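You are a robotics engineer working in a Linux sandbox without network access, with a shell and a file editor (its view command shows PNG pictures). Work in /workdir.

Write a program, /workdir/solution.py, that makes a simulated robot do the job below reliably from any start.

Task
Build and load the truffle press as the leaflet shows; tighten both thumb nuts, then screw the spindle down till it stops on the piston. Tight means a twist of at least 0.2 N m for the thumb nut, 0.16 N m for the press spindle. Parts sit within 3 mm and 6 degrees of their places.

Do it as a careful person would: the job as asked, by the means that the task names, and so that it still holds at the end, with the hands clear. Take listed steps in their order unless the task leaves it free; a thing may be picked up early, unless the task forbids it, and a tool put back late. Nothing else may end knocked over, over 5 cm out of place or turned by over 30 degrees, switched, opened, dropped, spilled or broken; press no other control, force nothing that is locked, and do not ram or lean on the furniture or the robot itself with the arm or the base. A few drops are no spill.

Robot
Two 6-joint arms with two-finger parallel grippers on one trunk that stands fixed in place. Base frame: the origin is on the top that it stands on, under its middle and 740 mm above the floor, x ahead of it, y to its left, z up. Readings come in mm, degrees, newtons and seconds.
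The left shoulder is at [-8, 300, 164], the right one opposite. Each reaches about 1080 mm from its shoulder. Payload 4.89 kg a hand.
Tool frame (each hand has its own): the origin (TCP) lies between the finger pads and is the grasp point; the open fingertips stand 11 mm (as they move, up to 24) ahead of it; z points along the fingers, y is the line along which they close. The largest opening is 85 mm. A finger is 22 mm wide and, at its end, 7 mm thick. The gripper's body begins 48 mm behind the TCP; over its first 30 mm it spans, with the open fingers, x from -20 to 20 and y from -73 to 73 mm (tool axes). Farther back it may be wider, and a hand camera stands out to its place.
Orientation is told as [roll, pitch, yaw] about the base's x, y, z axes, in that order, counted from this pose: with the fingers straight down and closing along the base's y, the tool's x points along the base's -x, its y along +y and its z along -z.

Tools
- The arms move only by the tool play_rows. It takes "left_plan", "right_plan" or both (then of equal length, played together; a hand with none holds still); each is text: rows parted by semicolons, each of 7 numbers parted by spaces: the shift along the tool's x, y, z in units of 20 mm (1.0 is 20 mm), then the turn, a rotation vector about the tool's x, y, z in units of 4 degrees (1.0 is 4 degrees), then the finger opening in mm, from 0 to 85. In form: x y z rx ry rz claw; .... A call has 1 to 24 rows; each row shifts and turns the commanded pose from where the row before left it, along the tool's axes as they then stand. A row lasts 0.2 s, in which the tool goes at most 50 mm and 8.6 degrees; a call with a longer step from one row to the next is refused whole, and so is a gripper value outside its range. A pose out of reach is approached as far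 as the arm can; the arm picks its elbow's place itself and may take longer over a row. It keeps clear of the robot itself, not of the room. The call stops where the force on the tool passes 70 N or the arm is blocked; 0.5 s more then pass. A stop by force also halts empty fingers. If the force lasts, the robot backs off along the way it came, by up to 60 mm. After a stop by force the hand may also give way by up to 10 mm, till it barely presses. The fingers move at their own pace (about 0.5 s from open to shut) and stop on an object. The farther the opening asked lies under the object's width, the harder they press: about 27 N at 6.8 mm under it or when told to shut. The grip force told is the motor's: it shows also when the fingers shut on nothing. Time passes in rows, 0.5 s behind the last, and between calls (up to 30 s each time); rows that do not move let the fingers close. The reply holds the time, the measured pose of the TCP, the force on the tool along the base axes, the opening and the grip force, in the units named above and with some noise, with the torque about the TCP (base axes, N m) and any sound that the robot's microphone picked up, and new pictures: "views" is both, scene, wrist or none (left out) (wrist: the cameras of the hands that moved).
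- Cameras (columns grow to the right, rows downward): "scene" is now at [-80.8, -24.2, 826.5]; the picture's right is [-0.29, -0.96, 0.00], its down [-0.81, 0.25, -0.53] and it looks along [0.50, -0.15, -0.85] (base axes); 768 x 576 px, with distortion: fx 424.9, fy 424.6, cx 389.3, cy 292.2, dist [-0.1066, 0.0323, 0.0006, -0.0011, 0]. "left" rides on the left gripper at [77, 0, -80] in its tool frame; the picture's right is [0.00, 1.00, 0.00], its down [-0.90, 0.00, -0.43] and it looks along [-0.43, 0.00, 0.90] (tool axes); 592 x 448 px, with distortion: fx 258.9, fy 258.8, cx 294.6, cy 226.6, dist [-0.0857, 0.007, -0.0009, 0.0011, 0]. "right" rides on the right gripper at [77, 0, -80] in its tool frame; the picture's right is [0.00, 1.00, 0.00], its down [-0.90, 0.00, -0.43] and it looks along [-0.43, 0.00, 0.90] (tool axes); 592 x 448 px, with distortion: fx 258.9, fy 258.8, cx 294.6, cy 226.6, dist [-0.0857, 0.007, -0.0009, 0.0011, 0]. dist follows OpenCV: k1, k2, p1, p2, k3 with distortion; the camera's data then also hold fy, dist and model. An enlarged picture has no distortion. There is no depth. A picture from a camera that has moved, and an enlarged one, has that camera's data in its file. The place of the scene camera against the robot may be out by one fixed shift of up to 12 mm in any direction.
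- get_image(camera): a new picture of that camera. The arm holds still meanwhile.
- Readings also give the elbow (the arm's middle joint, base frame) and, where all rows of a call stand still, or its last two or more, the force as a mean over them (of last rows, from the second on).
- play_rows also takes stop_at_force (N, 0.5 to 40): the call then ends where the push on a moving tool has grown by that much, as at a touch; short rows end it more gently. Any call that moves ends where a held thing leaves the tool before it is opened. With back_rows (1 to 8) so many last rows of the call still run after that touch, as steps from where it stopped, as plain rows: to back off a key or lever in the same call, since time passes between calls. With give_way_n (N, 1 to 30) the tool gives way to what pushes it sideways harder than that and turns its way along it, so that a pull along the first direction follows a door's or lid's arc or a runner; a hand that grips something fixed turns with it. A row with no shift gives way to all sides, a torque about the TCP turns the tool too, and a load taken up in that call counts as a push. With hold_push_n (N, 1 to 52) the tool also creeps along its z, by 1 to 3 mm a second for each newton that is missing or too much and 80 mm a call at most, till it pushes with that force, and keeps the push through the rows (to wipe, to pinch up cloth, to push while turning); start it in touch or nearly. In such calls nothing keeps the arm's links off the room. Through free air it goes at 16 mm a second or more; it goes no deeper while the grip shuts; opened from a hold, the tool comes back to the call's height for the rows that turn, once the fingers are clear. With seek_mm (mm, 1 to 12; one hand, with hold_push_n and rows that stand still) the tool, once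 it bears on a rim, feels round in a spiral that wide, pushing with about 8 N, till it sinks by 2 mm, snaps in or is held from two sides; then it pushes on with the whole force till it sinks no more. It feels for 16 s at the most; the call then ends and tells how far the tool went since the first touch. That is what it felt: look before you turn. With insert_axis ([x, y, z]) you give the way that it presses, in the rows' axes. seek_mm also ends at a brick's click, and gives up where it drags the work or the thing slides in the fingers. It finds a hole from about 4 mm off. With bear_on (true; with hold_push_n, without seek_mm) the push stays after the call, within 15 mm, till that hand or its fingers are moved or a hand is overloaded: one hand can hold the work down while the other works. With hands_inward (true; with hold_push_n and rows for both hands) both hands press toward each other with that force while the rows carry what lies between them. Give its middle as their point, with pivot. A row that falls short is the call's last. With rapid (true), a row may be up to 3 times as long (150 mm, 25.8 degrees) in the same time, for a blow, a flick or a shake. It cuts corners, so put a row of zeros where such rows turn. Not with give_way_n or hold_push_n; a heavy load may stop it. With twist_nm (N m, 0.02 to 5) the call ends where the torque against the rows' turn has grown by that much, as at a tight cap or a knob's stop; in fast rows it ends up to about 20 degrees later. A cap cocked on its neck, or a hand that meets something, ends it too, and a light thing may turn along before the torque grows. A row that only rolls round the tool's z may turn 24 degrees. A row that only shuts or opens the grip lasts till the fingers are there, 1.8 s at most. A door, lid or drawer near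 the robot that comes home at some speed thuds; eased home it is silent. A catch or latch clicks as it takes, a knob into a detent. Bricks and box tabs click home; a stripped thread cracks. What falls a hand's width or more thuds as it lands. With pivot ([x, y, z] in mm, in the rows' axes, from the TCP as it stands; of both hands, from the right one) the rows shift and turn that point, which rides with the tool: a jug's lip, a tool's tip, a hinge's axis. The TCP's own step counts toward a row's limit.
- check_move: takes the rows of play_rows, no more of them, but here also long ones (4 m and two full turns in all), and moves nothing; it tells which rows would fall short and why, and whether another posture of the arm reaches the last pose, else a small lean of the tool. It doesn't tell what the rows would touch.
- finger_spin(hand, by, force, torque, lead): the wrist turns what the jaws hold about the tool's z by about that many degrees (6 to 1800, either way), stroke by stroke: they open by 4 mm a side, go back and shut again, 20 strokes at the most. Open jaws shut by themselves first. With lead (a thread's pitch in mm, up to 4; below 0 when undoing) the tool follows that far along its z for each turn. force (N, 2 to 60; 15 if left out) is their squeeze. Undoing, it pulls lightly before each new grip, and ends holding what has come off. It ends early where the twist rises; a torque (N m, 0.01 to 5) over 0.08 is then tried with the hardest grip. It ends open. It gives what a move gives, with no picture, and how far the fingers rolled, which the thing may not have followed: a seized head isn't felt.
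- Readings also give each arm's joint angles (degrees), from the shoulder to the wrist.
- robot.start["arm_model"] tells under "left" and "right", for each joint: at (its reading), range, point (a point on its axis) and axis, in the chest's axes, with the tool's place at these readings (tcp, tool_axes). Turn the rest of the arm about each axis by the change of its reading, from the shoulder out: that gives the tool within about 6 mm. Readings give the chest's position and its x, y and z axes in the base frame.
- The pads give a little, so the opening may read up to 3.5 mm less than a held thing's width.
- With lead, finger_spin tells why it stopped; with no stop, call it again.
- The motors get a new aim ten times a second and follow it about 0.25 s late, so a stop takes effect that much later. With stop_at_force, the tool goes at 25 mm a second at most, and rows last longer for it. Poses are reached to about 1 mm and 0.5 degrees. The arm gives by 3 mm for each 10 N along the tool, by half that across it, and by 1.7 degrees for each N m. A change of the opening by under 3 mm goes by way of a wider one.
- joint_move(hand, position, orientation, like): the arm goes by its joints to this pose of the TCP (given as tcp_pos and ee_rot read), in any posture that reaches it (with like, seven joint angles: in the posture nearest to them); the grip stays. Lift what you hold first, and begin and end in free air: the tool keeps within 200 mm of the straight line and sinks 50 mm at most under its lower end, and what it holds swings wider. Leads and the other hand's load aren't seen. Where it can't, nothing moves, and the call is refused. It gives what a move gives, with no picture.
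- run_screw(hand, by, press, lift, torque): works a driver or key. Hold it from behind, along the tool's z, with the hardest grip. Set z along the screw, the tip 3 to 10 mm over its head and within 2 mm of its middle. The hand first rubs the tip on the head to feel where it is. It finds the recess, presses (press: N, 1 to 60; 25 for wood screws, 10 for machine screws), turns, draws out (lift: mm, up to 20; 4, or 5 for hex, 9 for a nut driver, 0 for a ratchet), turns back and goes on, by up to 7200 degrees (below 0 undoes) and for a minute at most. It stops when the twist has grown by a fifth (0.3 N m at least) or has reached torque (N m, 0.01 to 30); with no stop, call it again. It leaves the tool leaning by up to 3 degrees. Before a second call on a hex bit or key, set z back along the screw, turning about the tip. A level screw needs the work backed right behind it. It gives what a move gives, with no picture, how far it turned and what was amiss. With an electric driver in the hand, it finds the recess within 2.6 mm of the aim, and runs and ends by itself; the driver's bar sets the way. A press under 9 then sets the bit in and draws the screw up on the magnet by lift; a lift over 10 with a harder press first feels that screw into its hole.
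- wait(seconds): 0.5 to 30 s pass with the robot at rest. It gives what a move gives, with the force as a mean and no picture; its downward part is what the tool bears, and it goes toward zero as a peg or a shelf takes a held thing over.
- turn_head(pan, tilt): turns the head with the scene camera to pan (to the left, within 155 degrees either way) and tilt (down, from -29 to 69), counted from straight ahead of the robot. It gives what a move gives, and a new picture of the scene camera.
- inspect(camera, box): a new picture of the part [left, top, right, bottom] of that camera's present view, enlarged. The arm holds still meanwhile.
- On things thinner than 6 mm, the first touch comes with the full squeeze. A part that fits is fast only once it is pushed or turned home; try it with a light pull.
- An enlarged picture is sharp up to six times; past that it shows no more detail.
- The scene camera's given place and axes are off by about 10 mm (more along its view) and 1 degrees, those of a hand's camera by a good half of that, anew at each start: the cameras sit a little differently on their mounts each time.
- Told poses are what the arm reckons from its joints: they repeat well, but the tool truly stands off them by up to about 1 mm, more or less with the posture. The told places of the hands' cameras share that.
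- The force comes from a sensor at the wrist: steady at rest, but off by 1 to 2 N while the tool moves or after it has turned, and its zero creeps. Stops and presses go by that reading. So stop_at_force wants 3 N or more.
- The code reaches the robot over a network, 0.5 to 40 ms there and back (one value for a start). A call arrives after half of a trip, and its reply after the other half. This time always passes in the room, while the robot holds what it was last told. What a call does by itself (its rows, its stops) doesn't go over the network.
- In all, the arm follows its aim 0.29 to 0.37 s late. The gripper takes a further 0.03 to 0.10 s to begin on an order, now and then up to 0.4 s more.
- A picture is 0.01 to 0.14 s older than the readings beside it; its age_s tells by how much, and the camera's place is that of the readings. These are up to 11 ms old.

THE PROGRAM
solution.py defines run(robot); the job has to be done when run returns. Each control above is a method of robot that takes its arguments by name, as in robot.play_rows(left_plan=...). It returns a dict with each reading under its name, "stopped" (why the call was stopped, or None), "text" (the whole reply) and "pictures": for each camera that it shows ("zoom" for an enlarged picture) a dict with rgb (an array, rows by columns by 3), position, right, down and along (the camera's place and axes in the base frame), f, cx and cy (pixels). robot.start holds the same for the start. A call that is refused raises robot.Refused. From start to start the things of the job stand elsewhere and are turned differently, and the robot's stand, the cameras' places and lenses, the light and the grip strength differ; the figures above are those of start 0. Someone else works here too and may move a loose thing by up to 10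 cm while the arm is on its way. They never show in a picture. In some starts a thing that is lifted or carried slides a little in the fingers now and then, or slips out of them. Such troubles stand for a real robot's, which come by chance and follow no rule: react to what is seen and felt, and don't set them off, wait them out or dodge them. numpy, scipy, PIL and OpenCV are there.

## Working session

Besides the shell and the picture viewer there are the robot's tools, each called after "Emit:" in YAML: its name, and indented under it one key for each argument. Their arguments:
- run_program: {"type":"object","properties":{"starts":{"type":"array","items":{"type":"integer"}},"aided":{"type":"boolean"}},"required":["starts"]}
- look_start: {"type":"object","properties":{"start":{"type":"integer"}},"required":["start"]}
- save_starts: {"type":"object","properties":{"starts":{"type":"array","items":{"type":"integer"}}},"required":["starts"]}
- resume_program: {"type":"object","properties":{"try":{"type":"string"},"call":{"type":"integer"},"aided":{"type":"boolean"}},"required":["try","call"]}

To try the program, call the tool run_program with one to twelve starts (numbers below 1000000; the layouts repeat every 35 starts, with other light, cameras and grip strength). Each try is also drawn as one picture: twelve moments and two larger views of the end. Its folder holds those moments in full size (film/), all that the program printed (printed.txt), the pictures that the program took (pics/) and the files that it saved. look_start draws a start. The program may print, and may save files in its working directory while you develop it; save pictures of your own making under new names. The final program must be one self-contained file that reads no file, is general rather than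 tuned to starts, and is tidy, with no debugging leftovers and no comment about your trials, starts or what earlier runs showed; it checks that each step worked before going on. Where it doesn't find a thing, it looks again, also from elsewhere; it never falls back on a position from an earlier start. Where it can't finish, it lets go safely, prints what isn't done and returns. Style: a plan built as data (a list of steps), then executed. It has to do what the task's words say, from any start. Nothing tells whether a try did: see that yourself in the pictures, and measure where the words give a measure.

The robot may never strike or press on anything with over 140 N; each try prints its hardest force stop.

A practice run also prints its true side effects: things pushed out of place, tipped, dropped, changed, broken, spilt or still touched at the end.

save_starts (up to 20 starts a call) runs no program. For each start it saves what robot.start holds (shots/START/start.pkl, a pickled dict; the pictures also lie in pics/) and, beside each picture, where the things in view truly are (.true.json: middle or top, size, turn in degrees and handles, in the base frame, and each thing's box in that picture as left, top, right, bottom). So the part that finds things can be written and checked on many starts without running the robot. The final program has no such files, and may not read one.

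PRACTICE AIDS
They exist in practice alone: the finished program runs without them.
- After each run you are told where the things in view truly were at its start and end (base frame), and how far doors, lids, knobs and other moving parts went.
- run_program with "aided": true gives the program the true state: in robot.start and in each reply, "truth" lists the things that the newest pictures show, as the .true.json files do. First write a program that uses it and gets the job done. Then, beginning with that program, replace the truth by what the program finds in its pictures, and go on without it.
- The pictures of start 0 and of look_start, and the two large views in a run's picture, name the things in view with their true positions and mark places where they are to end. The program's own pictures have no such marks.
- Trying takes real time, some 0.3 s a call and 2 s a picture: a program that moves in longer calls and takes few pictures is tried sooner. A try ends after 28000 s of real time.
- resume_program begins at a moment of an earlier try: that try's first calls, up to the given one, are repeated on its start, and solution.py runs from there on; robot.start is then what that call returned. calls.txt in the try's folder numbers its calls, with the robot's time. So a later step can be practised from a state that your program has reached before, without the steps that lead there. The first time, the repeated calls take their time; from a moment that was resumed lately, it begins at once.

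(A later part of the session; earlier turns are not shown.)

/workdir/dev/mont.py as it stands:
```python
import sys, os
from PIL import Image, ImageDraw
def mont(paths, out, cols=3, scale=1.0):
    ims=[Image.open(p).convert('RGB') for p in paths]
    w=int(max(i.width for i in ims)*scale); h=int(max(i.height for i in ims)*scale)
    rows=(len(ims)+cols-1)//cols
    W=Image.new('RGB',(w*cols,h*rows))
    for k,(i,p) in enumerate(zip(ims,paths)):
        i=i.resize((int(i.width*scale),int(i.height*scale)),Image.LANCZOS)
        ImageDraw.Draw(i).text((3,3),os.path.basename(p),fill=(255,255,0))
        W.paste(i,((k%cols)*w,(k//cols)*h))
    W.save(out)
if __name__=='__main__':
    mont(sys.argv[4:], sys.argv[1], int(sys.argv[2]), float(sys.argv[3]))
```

View /tmp/m5.png

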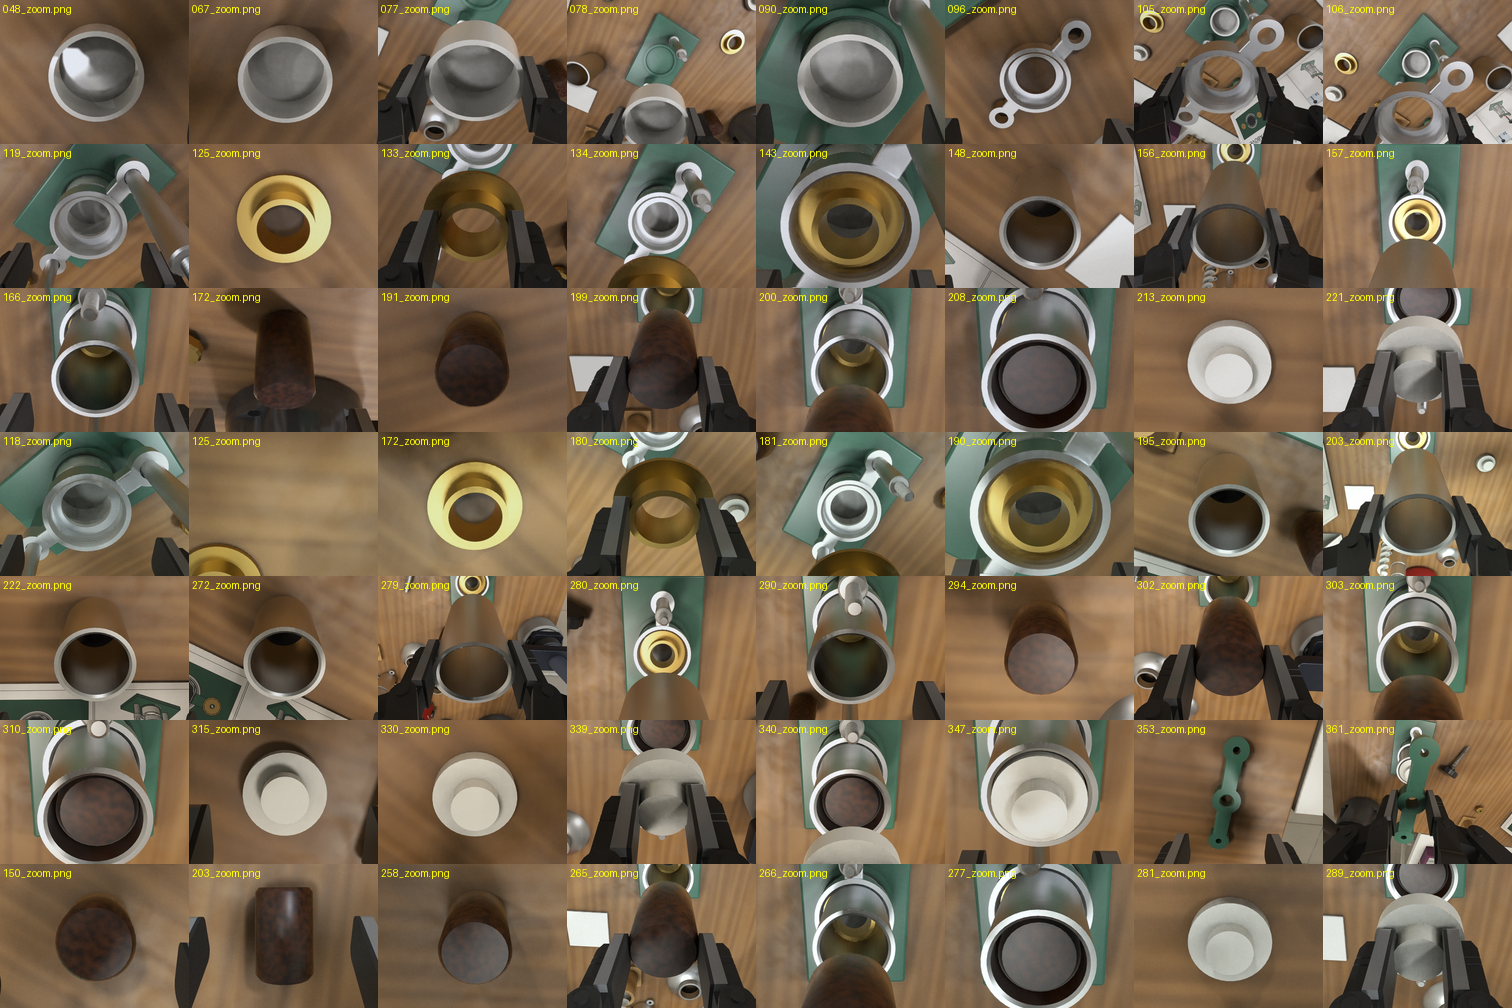

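Emit:
run_program:
  starts: [203,204,205,206,207,208]

```text
start 203: the program ran to its end; ended at 1325 s after 529 calls; force stops 2, the hardest at 70 N; side effects: none; picture: runs/047_start203/film.png
truly, at the start (base frame, mm): press frame middle [352.0, -683.0, 95.0], turned 102.0 degrees; catch cup middle [189.0, -440.0, 13.0], turned -3.0 degrees; die holder middle [386.0, -298.0, 9.0], turned 20.0 degrees; brass die middle [226.0, -250.0, 8.0], turned -157.0 degrees; press barrel middle [532.0, -403.0, 40.0], turned -148.0 degrees; chilled paste roll middle [202.0, -368.0, 29.0], turned 120.0 degrees; press piston middle [266.0, -545.0, 12.0], turned -133.0 degrees; press crossbar middle [392.0, -449.0, 7.0], turned 92.0 degrees; thumb nut middle [533.0, -632.0, 8.0], turned -37.0 degrees; thumb nut middle [319.0, -389.0, 8.0], turned 124.0 degrees; press spindle middle [232.0, -656.0, 16.0], turned -35.0 degrees; fountain tower middle [428.0, -65.0, 70.0], turned -90.0 degrees; fountain auger middle [450.0, -165.0, 88.0], turned -90.0 degrees; fountain base middle [353.0, 70.0, 41.0], turned -90.0 degrees; auger holder middle [450.0, -165.0, 30.0], turned -90.0 degrees; leaflet middle [689.0, 70.0, 133.0], turned -90.0 degrees
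truly, at the end (base frame, mm): press frame middle [352.0, -682.0, 95.0], turned 102.0 degrees; die holder middle [351.0, -682.0, 65.0], turned 102.0 degrees; brass die middle [351.0, -681.0, 68.0], turned 35.0 degrees; press barrel middle [351.0, -681.0, 104.0], turned -45.0 degrees; chilled paste roll middle [351.0, -680.0, 105.0], turned -90.0 degrees; press piston middle [351.0, -680.0, 146.0], turned 178.0 degrees; press crossbar middle [351.0, -682.0, 173.0], turned 102.0 degrees; thumb nut middle [341.0, -631.0, 188.0], turned 21.0 degrees; thumb nut middle [363.0, -733.0, 188.0], turned 175.0 degrees; press spindle middle [351.0, -682.0, 205.0], turned -58.0 degrees; spindle holder middle [460.0, -625.0, 20.0], turned -90.0 degrees
Done: left hand out of the way
Done: parts found
Done: frame within reach
Done: catch cup in the ring
Trouble: the fingers missed the holder
Done: die holder over the posts
Done: die in its holder
Done: barrel on the die
Done: paste roll in the barrel
Trouble: the fingers missed the piston
Done: piston on the roll
Done: crossbar on the posts
Trouble: what the hand held has slipped out
Done: first thumb nut on its stud
Done: first thumb nut tight
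Done: second thumb nut on its stud
Done: second thumb nut tight
Done: spindle in the crossbar
Done: spindle down on the piston

start 204: the program ran to its end; ended at 1105 s after 377 calls; force stops 0; side effects: none; picture: runs/047_start204/film.png
truly, at the start (base frame, mm): press frame middle [390.0, -455.0, 95.0], turned -90.0 degrees; catch cup middle [264.0, -468.0, 13.0], turned -117.0 degrees; die holder middle [209.0, -330.0, 9.0], turned 45.0 degrees; brass die middle [193.0, -162.0, 8.0], turned -26.0 degrees; press barrel middle [521.0, -403.0, 40.0], turned -88.0 degrees; chilled paste roll middle [517.0, -502.0, 29.0], turned -6.0 degrees; press piston middle [433.0, -306.0, 12.0], turned -117.0 degrees; press crossbar middle [308.0, -679.0, 7.0], turned -50.0 degrees; thumb nut middle [230.0, -575.0, 8.0], turned -76.0 degrees; thumb nut middle [66.0, -619.0, 8.0], turned 37.0 degrees; press spindle middle [482.0, -663.0, 16.0], turned -8.0 degrees; fountain auger middle [450.0, -165.0, 88.0], turned -90.0 degrees; fountain tower middle [428.0, -65.0, 70.0], turned -90.0 degrees; gift box lid middle [430.0, -935.0, 30.0], turned -90.0 degrees; fountain base middle [353.0, 70.0, 41.0], turned -90.0 degrees; auger holder middle [450.0, -165.0, 30.0], turned -90.0 degrees
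truly, at the end (base frame, mm): press frame middle [389.0, -455.0, 95.0], turned -90.0 degrees; catch cup middle [390.0, -455.0, 29.0], turned -7.0 degrees; die holder middle [389.0, -455.0, 65.0], turned -89.0 degrees; brass die middle [390.0, -455.0, 68.0], turned 94.0 degrees; press barrel middle [390.0, -455.0, 104.0], turned -17.0 degrees; chilled paste roll middle [390.0, -456.0, 105.0], turned 58.0 degrees; press piston middle [391.0, -455.0, 146.0], turned -36.0 degrees; press crossbar middle [390.0, -456.0, 173.0], turned -90.0 degrees; thumb nut middle [390.0, -507.0, 188.0], turned 146.0 degrees; thumb nut middle [389.0, -403.0, 188.0], turned -77.0 degrees; press spindle middle [390.0, -456.0, 205.0], turned 107.0 degrees; leaflet middle [691.0, -463.0, 133.0], turned -89.0 degrees; fountain auger middle [450.0, -165.0, 88.0], turned -90.0 degrees; spindle holder middle [526.0, -615.0, 20.0], turned -114.0 degrees
Done: left hand out of the way
Done: parts found
Done: frame within reach
Done: catch cup in the ring
Done: die holder over the posts
Done: die in its holder
Done: barrel on the die
Done: paste roll in the barrel
Done: piston on the roll
Done: crossbar on the posts
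Done: first thumb nut on its stud
Done: first thumb nut tight
Done: second thumb nut on its stud
Done: second thumb nut tight
Done: spindle in the crossbar
Done: spindle down on the piston

start 205: the program ran to its end; ended at 1105 s after 382 calls; force stops 0; side effects: none; picture: runs/047_start205/film.png
truly, at the start (base frame, mm): press frame middle [317.0, -156.0, 95.0], turned 0.0 degrees; catch cup middle [107.0, -161.0, 13.0], turned 93.0 degrees; die holder middle [329.0, -45.0, 9.0], turned -12.0 degrees; brass die middle [140.0, -46.0, 8.0], turned -133.0 degrees; press barrel middle [577.0, 57.0, 40.0], turned 38.0 degrees; chilled paste roll middle [482.0, -164.0, 29.0], turned -111.0 degrees; press piston middle [460.0, -291.0, 12.0], turned -173.0 degrees; press crossbar middle [277.0, -301.0, 7.0], turned 147.0 degrees; thumb nut middle [197.0, -168.0, 8.0], turned -161.0 degrees; press spindle middle [103.0, -297.0, 16.0], turned -151.0 degrees; fountain auger middle [400.0, 85.0, 88.0], turned -90.0 degrees; small white board middle [473.0, -20.0, 2.0], turned -90.0 degrees; spindle holder middle [410.0, -375.0, 20.0], turned -90.0 degrees; auger holder middle [400.0, 85.0, 30.0], turned -90.0 degrees; leaflet middle [644.0, -205.0, 133.0], turned -90.0 degrees; fountain tower middle [378.0, 185.0, 70.0], turned -90.0 degrees
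truly, at the end (base frame, mm): press frame middle [316.0, -156.0, 95.0], turned 1.0 degrees; catch cup middle [316.0, -156.0, 29.0], turned -76.0 degrees; die holder middle [317.0, -156.0, 65.0], turned 0.0 degrees; press barrel middle [317.0, -156.0, 104.0], turned -143.0 degrees; chilled paste roll middle [317.0, -155.0, 105.0], turned 35.0 degrees; press piston middle [317.0, -156.0, 146.0], turned -7.0 degrees; press crossbar middle [317.0, -155.0, 173.0], turned 1.0 degrees; thumb nut middle [368.0, -155.0, 188.0], turned -167.0 degrees; thumb nut middle [264.0, -156.0, 188.0], turned 168.0 degrees; press spindle middle [317.0, -155.0, 205.0], turned -162.0 degrees; fountain base middle [303.0, 320.0, 41.0], turned -90.0 degrees; fountain tower middle [378.0, 185.0, 70.0], turned -90.0 degrees; leaflet middle [639.0, 320.0, 133.0], turned -90.0 degrees; fountain auger middle [400.0, 85.0, 88.0], turned -90.0 degrees; small fountain tier middle [215.0, 200.0, 13.0], turned -90.0 degrees; auger holder middle [400.0, 85.0, 30.0], turned -90.0 degrees
Done: left hand out of the way
Done: parts found
Done: frame within reach
Done: catch cup in the ring
Done: die holder over the posts
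Done: die in its holder
Done: barrel on the die
Done: paste roll in the barrel
Done: piston on the roll
Done: crossbar on the posts
Done: first thumb nut on its stud
Done: first thumb nut tight
Done: second thumb nut on its stud
Done: second thumb nut tight
Done: spindle in the crossbar
Done: spindle down on the piston

start 206: the program ran to its end; ended at 1129 s after 405 calls; force stops 0; side effects: none; picture: runs/047_start206/film.png
truly, at the start (base frame, mm): press frame middle [433.0, -270.0, 95.0], turned 53.0 degrees; catch cup middle [323.0, -477.0, 13.0], turned 173.0 degrees; die holder middle [137.0, -205.0, 9.0], turned -94.0 degrees; brass die middle [213.0, -428.0, 8.0], turned -16.0 degrees; press barrel middle [421.0, -135.0, 40.0], turned 92.0 degrees; chilled paste roll middle [532.0, -149.0, 33.0], turned -107.0 degrees; press piston middle [386.0, -574.0, 12.0], turned 117.0 degrees; press crossbar middle [251.0, -579.0, 7.0], turned -165.0 degrees; thumb nut middle [481.0, -426.0, 8.0], turned 110.0 degrees; thumb nut middle [408.0, -419.0, 8.0], turned 114.0 degrees; press spindle middle [212.0, -341.0, 16.0], turned 157.0 degrees; fountain auger middle [450.0, -65.0, 88.0], turned -90.0 degrees; fountain tower middle [428.0, 35.0, 70.0], turned -90.0 degrees; gift box lid middle [430.0, -835.0, 30.0], turned -90.0 degrees; auger holder middle [450.0, -65.0, 30.0], turned -90.0 degrees; medium fountain tier middle [325.0, -55.0, 15.0], turned -90.0 degrees
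truly, at the end (base frame, mm): press frame middle [433.0, -270.0, 95.0], turned 52.0 degrees; catch cup middle [433.0, -269.0, 29.0], turned -116.0 degrees; die holder middle [433.0, -269.0, 65.0], turned -128.0 degrees; brass die middle [433.0, -269.0, 68.0], turned 137.0 degrees; press barrel middle [433.0, -269.0, 104.0], turned -93.0 degrees; chilled paste roll middle [433.0, -269.0, 105.0], turned -67.0 degrees; press piston middle [433.0, -269.0, 146.0], turned 121.0 degrees; press crossbar middle [433.0, -270.0, 173.0], turned 52.0 degrees; thumb nut middle [401.0, -312.0, 188.0], turned 106.0 degrees; thumb nut middle [464.0, -229.0, 189.0], turned 112.0 degrees; press spindle middle [432.0, -270.0, 206.0], turned -170.0 degrees; fountain auger middle [450.0, -65.0, 88.0], turned -90.0 degrees; fountain base middle [353.0, 170.0, 41.0], turned -90.0 degrees; leaflet middle [694.0, -308.0, 133.0], turned -90.0 degrees; small white board middle [513.0, -175.0, 2.0], turned -101.0 degrees; auger holder middle [450.0, -65.0, 30.0], turned -90.0 degrees
Done: left hand out of the way
Done: parts found
Done: frame within reach
Done: catch cup in the ring
Done: die holder over the posts
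Done: die in its holder
Done: barrel on the die
Done: paste roll in the barrel
Done: piston on the roll
Trouble: what the hand held has slipped out
Done: crossbar on the posts
Done: first thumb nut on its stud
Done: first thumb nut tight
Done: second thumb nut on its stud
Done: second thumb nut tight
Done: spindle in the crossbar
Done: spindle down on the piston

start 207: the program ran to its end; ended at 1277 s after 482 calls; force stops 0; side effects: none; picture: runs/047_start207/film.png
truly, at the start (base frame, mm): press frame middle [390.0, -205.0, 95.0], turned -90.0 degrees; catch cup middle [290.0, -120.0, 13.0], turned -85.0 degrees; die holder middle [392.0, -18.0, 9.0], turned 17.0 degrees; brass die middle [136.0, -117.0, 8.0], turned -15.0 degrees; press barrel middle [528.0, -272.0, 40.0], turned 13.0 degrees; chilled paste roll middle [558.0, 6.0, 33.0], turned -96.0 degrees; press piston middle [253.0, -272.0, 12.0], turned 38.0 degrees; press crossbar middle [521.0, -163.0, 7.0], turned 41.0 degrees; thumb nut middle [540.0, -339.0, 8.0], turned -27.0 degrees; thumb nut middle [374.0, -384.0, 8.0], turned -172.0 degrees; press spindle middle [546.0, -424.0, 16.0], turned -39.0 degrees; fountain auger middle [450.0, 85.0, 88.0], turned -90.0 degrees; gift box lid middle [430.0, -685.0, 30.0], turned -90.0 degrees; small white board middle [523.0, -20.0, 2.0], turned -90.0 degrees; leaflet middle [694.0, -205.0, 133.0], turned -90.0 degrees; auger holder middle [450.0, 85.0, 30.0], turned -90.0 degrees
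truly, at the end (base frame, mm): press frame middle [389.0, -205.0, 95.0], turned -89.0 degrees; catch cup middle [389.0, -204.0, 29.0], turned 36.0 degrees; die holder middle [389.0, -204.0, 65.0], turned 90.0 degrees; press barrel middle [389.0, -204.0, 104.0], turned 103.0 degrees; chilled paste roll middle [389.0, -203.0, 105.0], turned -12.0 degrees; press piston middle [388.0, -203.0, 146.0], turned -171.0 degrees; press crossbar middle [390.0, -205.0, 173.0], turned 91.0 degrees; thumb nut middle [390.0, -257.0, 188.0], turned -53.0 degrees; thumb nut middle [389.0, -153.0, 188.0], turned -105.0 degrees; press spindle middle [390.0, -205.0, 205.0], turned 126.0 degrees; fountain base middle [353.0, 320.0, 41.0], turned -90.0 degrees; fountain tower middle [428.0, 185.0, 70.0], turned -90.0 degrees; small fountain tier middle [265.0, 200.0, 13.0], turned -90.0 degrees; leaflet middle [689.0, 320.0, 133.0], turned -90.0 degrees; fountain auger middle [450.0, 85.0, 88.0], turned -90.0 degrees; spindle holder middle [460.0, -375.0, 20.0], turned -90.0 degrees
Done: left hand out of the way
Done: parts found
Done: frame within reach
Done: catch cup in the ring
Done: die holder over the posts
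Trouble: what the hand held has slipped out
Done: die in its holder
Trouble: something is in the way of the fingers at the barrel
Done: barrel on the die
Done: paste roll in the barrel
Done: piston on the roll
Done: crossbar on the posts
Done: first thumb nut on its stud
Done: first thumb nut tight
Done: second thumb nut on its stud
Done: second thumb nut tight
Done: spindle in the crossbar
Done: spindle down on the piston

start 208: the program ran to its end; ended at 1044 s after 353 calls; force stops 0; side effects: none; picture: runs/047_start208/film.png
truly, at the start (base frame, mm): press frame middle [417.0, -213.0, 95.0], turned 103.0 degrees; catch cup middle [352.0, -63.0, 13.0], turned 39.0 degrees; die holder middle [133.0, -96.0, 9.0], turned -160.0 degrees; brass die middle [279.0, -167.0, 8.0], turned -136.0 degrees; press barrel middle [344.0, -415.0, 40.0], turned 74.0 degrees; chilled paste roll middle [551.0, -23.0, 32.0], turned -63.0 degrees; press piston middle [534.0, -226.0, 12.0], turned -82.0 degrees; press crossbar middle [471.0, -508.0, 7.0], turned -178.0 degrees; thumb nut middle [440.0, -345.0, 8.0], turned 119.0 degrees; thumb nut middle [187.0, -496.0, 8.0], turned 177.0 degrees; press spindle middle [541.0, -334.0, 16.0], turned 5.0 degrees; fountain auger middle [450.0, 35.0, 88.0], turned -90.0 degrees; small white board middle [527.0, -69.0, 2.0], turned -89.0 degrees; auger holder middle [450.0, 35.0, 30.0], turned -90.0 degrees; gift box lid middle [430.0, -735.0, 30.0], turned -90.0 degrees; leaflet middle [694.0, -255.0, 133.0], turned -90.0 degrees
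truly, at the end (base frame, mm): press frame middle [416.0, -212.0, 95.0], turned 105.0 degrees; catch cup middle [416.0, -212.0, 29.0], turned 114.0 degrees; die holder middle [416.0, -213.0, 65.0], turned -75.0 degrees; press barrel middle [417.0, -212.0, 104.0], turned 179.0 degrees; chilled paste roll middle [417.0, -211.0, 105.0], turned 43.0 degrees; press piston middle [416.0, -212.0, 146.0], turned -27.0 degrees; press crossbar middle [417.0, -213.0, 173.0], turned -75.0 degrees; thumb nut middle [429.0, -263.0, 188.0], turned 127.0 degrees; thumb nut middle [403.0, -162.0, 188.0], turned -57.0 degrees; press spindle middle [417.0, -213.0, 205.0], turned 160.0 degrees; fountain base middle [353.0, 270.0, 41.0], turned -90.0 degrees; fountain tower middle [428.0, 135.0, 70.0], turned -90.0 degrees; fountain auger middle [450.0, 35.0, 88.0], turned -90.0 degrees; leaflet middle [689.0, 270.0, 133.0], turned -90.0 degrees; leaflet middle [694.0, -255.0, 133.0], turned -90.0 degrees; small fountain tier middle [265.0, 150.0, 13.0], turned -90.0 degrees
Done: left hand out of the way
Done: parts found
Done: frame within reach
Done: catch cup in the ring
Done: die holder over the posts
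Done: die in its holder
Done: barrel on the die
Done: paste roll in the barrel
Done: piston on the roll
Done: crossbar on the posts
Done: first thumb nut on its stud
Done: first thumb nut tight
Done: second thumb nut on its stud
Done: second thumb nut tight
Done: spindle in the crossbar
Done: spindle down on the piston
```

```bash
cd /workdir; cmp solution.py dev/old/solution_044.py && echo same; ls runs/047_start203 runs/047_start203/film; grep -v -E '^[0-9]+ [0-9.]+ s [a-z_]+$' runs/047_start203/calls.txt | head; grep -n finger_spin runs/047_start203/calls.txt runs/047_start206/calls.txt runs/047_start204/calls.txt; python3 dev/mont.py /tmp/m6.png 9 0.28 $(ls runs/047_start203/pics/*zoom.png); (ls runs/047_start205/pics/*zoom.png | sed -n 11,16p; ls runs/047_start207/pics/*zoom.png | sed -n 11,16p; ls runs/047_start208/pics/*zoom.png | sed -n 11,16p; ls runs/047_start206/pics/*zoom.png | tail -18) > /tmp/list.txt; python3 dev/mont.py /tmp/m7.png 6 0.36 $(cat /tmp/list.txt)
```

```text
same
runs/047_start203:
calls.txt
film
film.png
pics
printed.txt
solution.py

runs/047_start203/film:
00_0s.png
01_39s.png
02_91s.png
03_137s.png
04_199s.png
05_296s.png
06_377s.png
07_519s.png
08_714s.png
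09_998s.png
10_1119s.png
11_1325s.png
runs/047_start203/calls.txt:421:421 786.7 s finger_spin
runs/047_start203/calls.txt:422:422 848.1 s finger_spin
runs/047_start203/calls.txt:423:423 884.3 s finger_spin
runs/047_start203/calls.txt:466:466 997.7 s finger_spin
runs/047_start203/calls.txt:467:467 1059.0 s finger_spin
runs/047_start203/calls.txt:468:468 1095.1 s finger_spin
runs/047_start203/calls.txt:514:514 1228.6 s finger_spin
runs/047_start203/calls.txt:515:515 1301.4 s finger_spin
runs/047_start206/calls.txt:306:306 585.2 s finger_spin
runs/047_start206/calls.txt:307:307 648.3 s finger_spin
runs/047_start206/calls.txt:308:308 683.9 s finger_spin
runs/047_start206/calls.txt:346:346 788.1 s finger_spin
runs/047_start206/calls.txt:347:347 852.6 s finger_spin
runs/047_start206/calls.txt:348:348 898.7 s finger_spin
runs/047_start206/calls.txt:391:391 1032.8 s finger_spin
runs/047_start206/calls.txt:392:392 1107.7 s finger_spin
runs/047_start204/calls.txt:261:261 528.9 s finger_spin
runs/047_start204/calls.txt:262:262 593.7 s finger_spin
runs/047_start204/calls.txt:263:263 631.2 s finger_spin
runs/047_start204/calls.txt:318:318 768.9 s finger_spin
runs/047_start204/calls.txt:319:319 831.4 s finger_spin
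runs/047_start204/calls.txt:320:320 867.5 s finger_spin
runs/047_start204/calls.txt:363:363 1006.1 s finger_spin
runs/047_start204/calls.txt:364:364 1082.3 s finger_spin
```

View /tmp/m6.png

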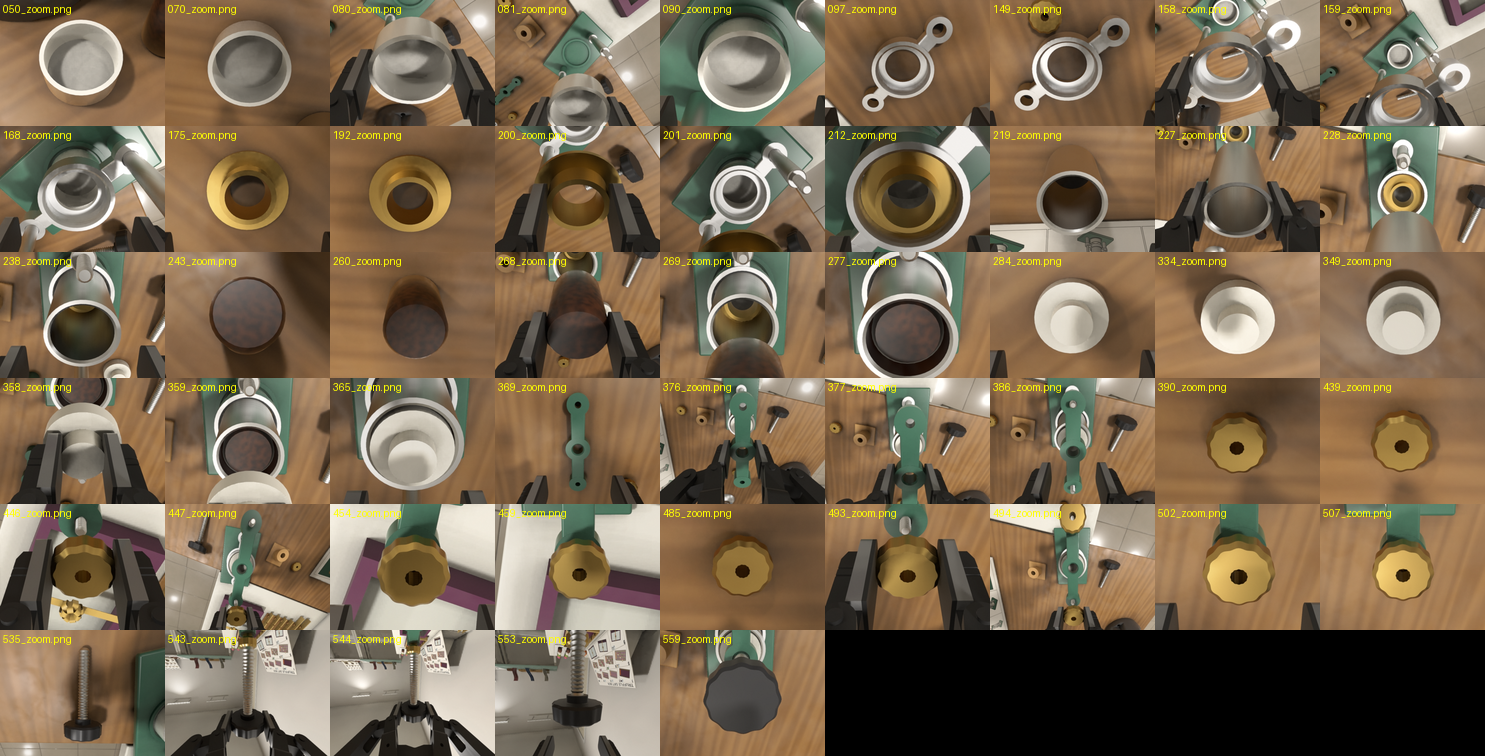

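View /tmp/m7.png

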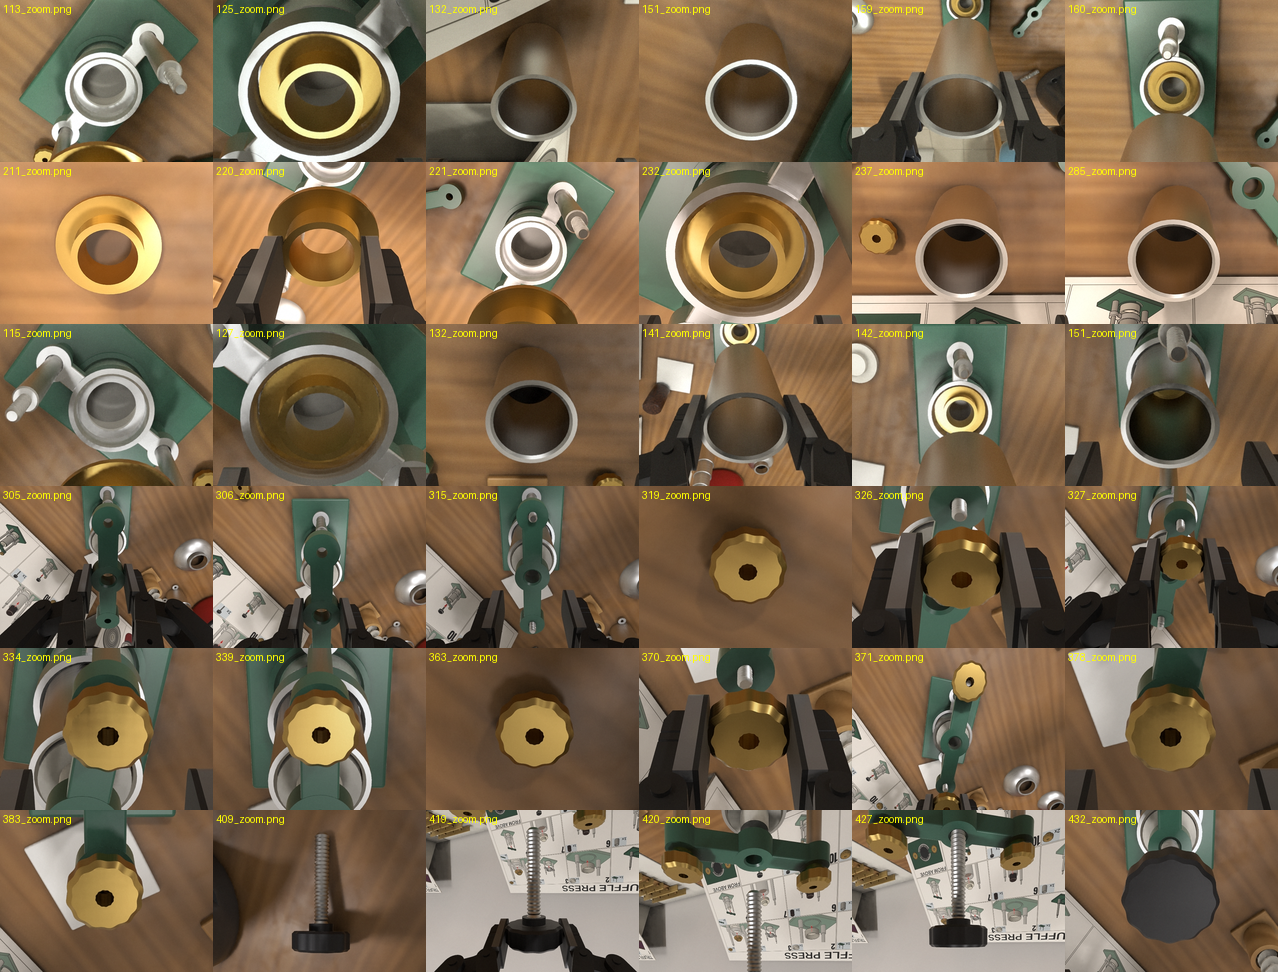

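```bash
cd /workdir; python3 dev/mont.py /tmp/m8.png 2 1.25 runs/047_start206/pics/{420,427}_zoom.png runs/047_start204/pics/$(ls runs/047_start204/pics | grep zoom.png | tail -3 | head -1) runs/047_start204/pics/$(ls runs/047_start204/pics | grep zoom.png | tail -2 | head -1); cat runs/04[4-7]_start*/printed.txt | grep -E 'Trouble|Giving' | sed -E 's/(missed the|fingers at the) .*/\1 X/' | sort | uniq -c; grep -c 'spindle down on the piston' runs/04[4-7]_start*/printed.txt | grep -c ':1$'; cmp solution.py runs/047_start208/solution.py && echo "final file = last run"
```

```text
      2 Trouble: something is in the way of the fingers at the X
      1 Trouble: the die is not where it should be
      4 Trouble: the fingers missed the X
      9 Trouble: what the hand held has slipped out
24
final file = last run
```

View /tmp/m8.png

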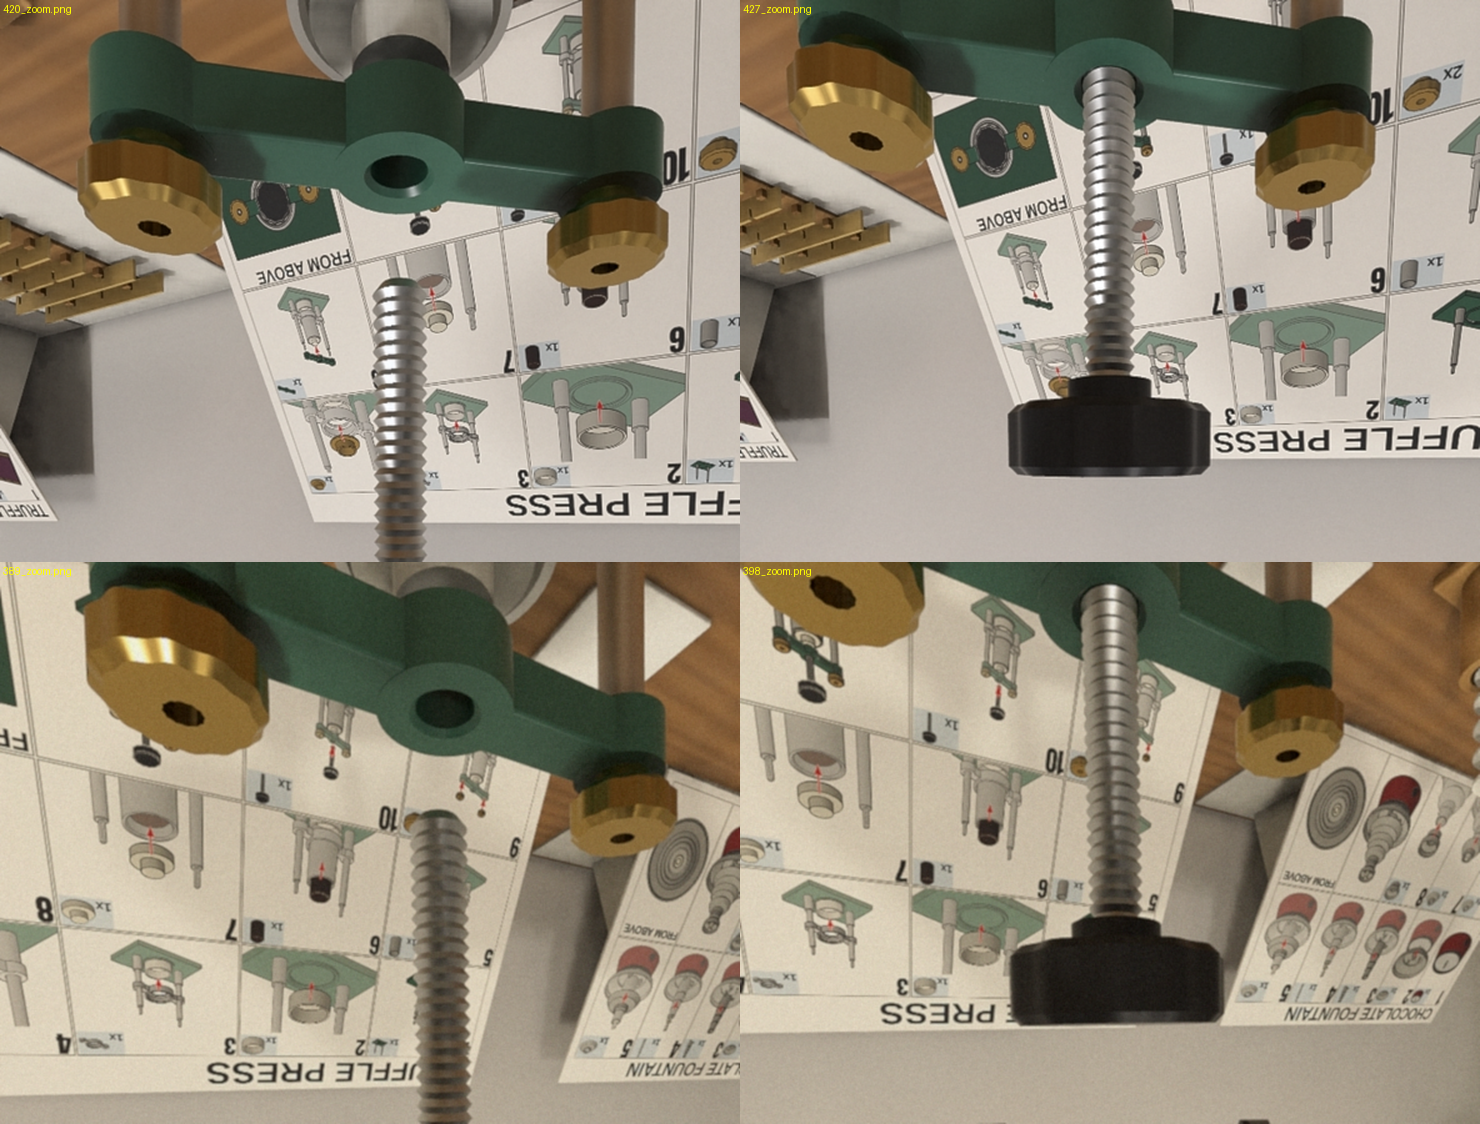

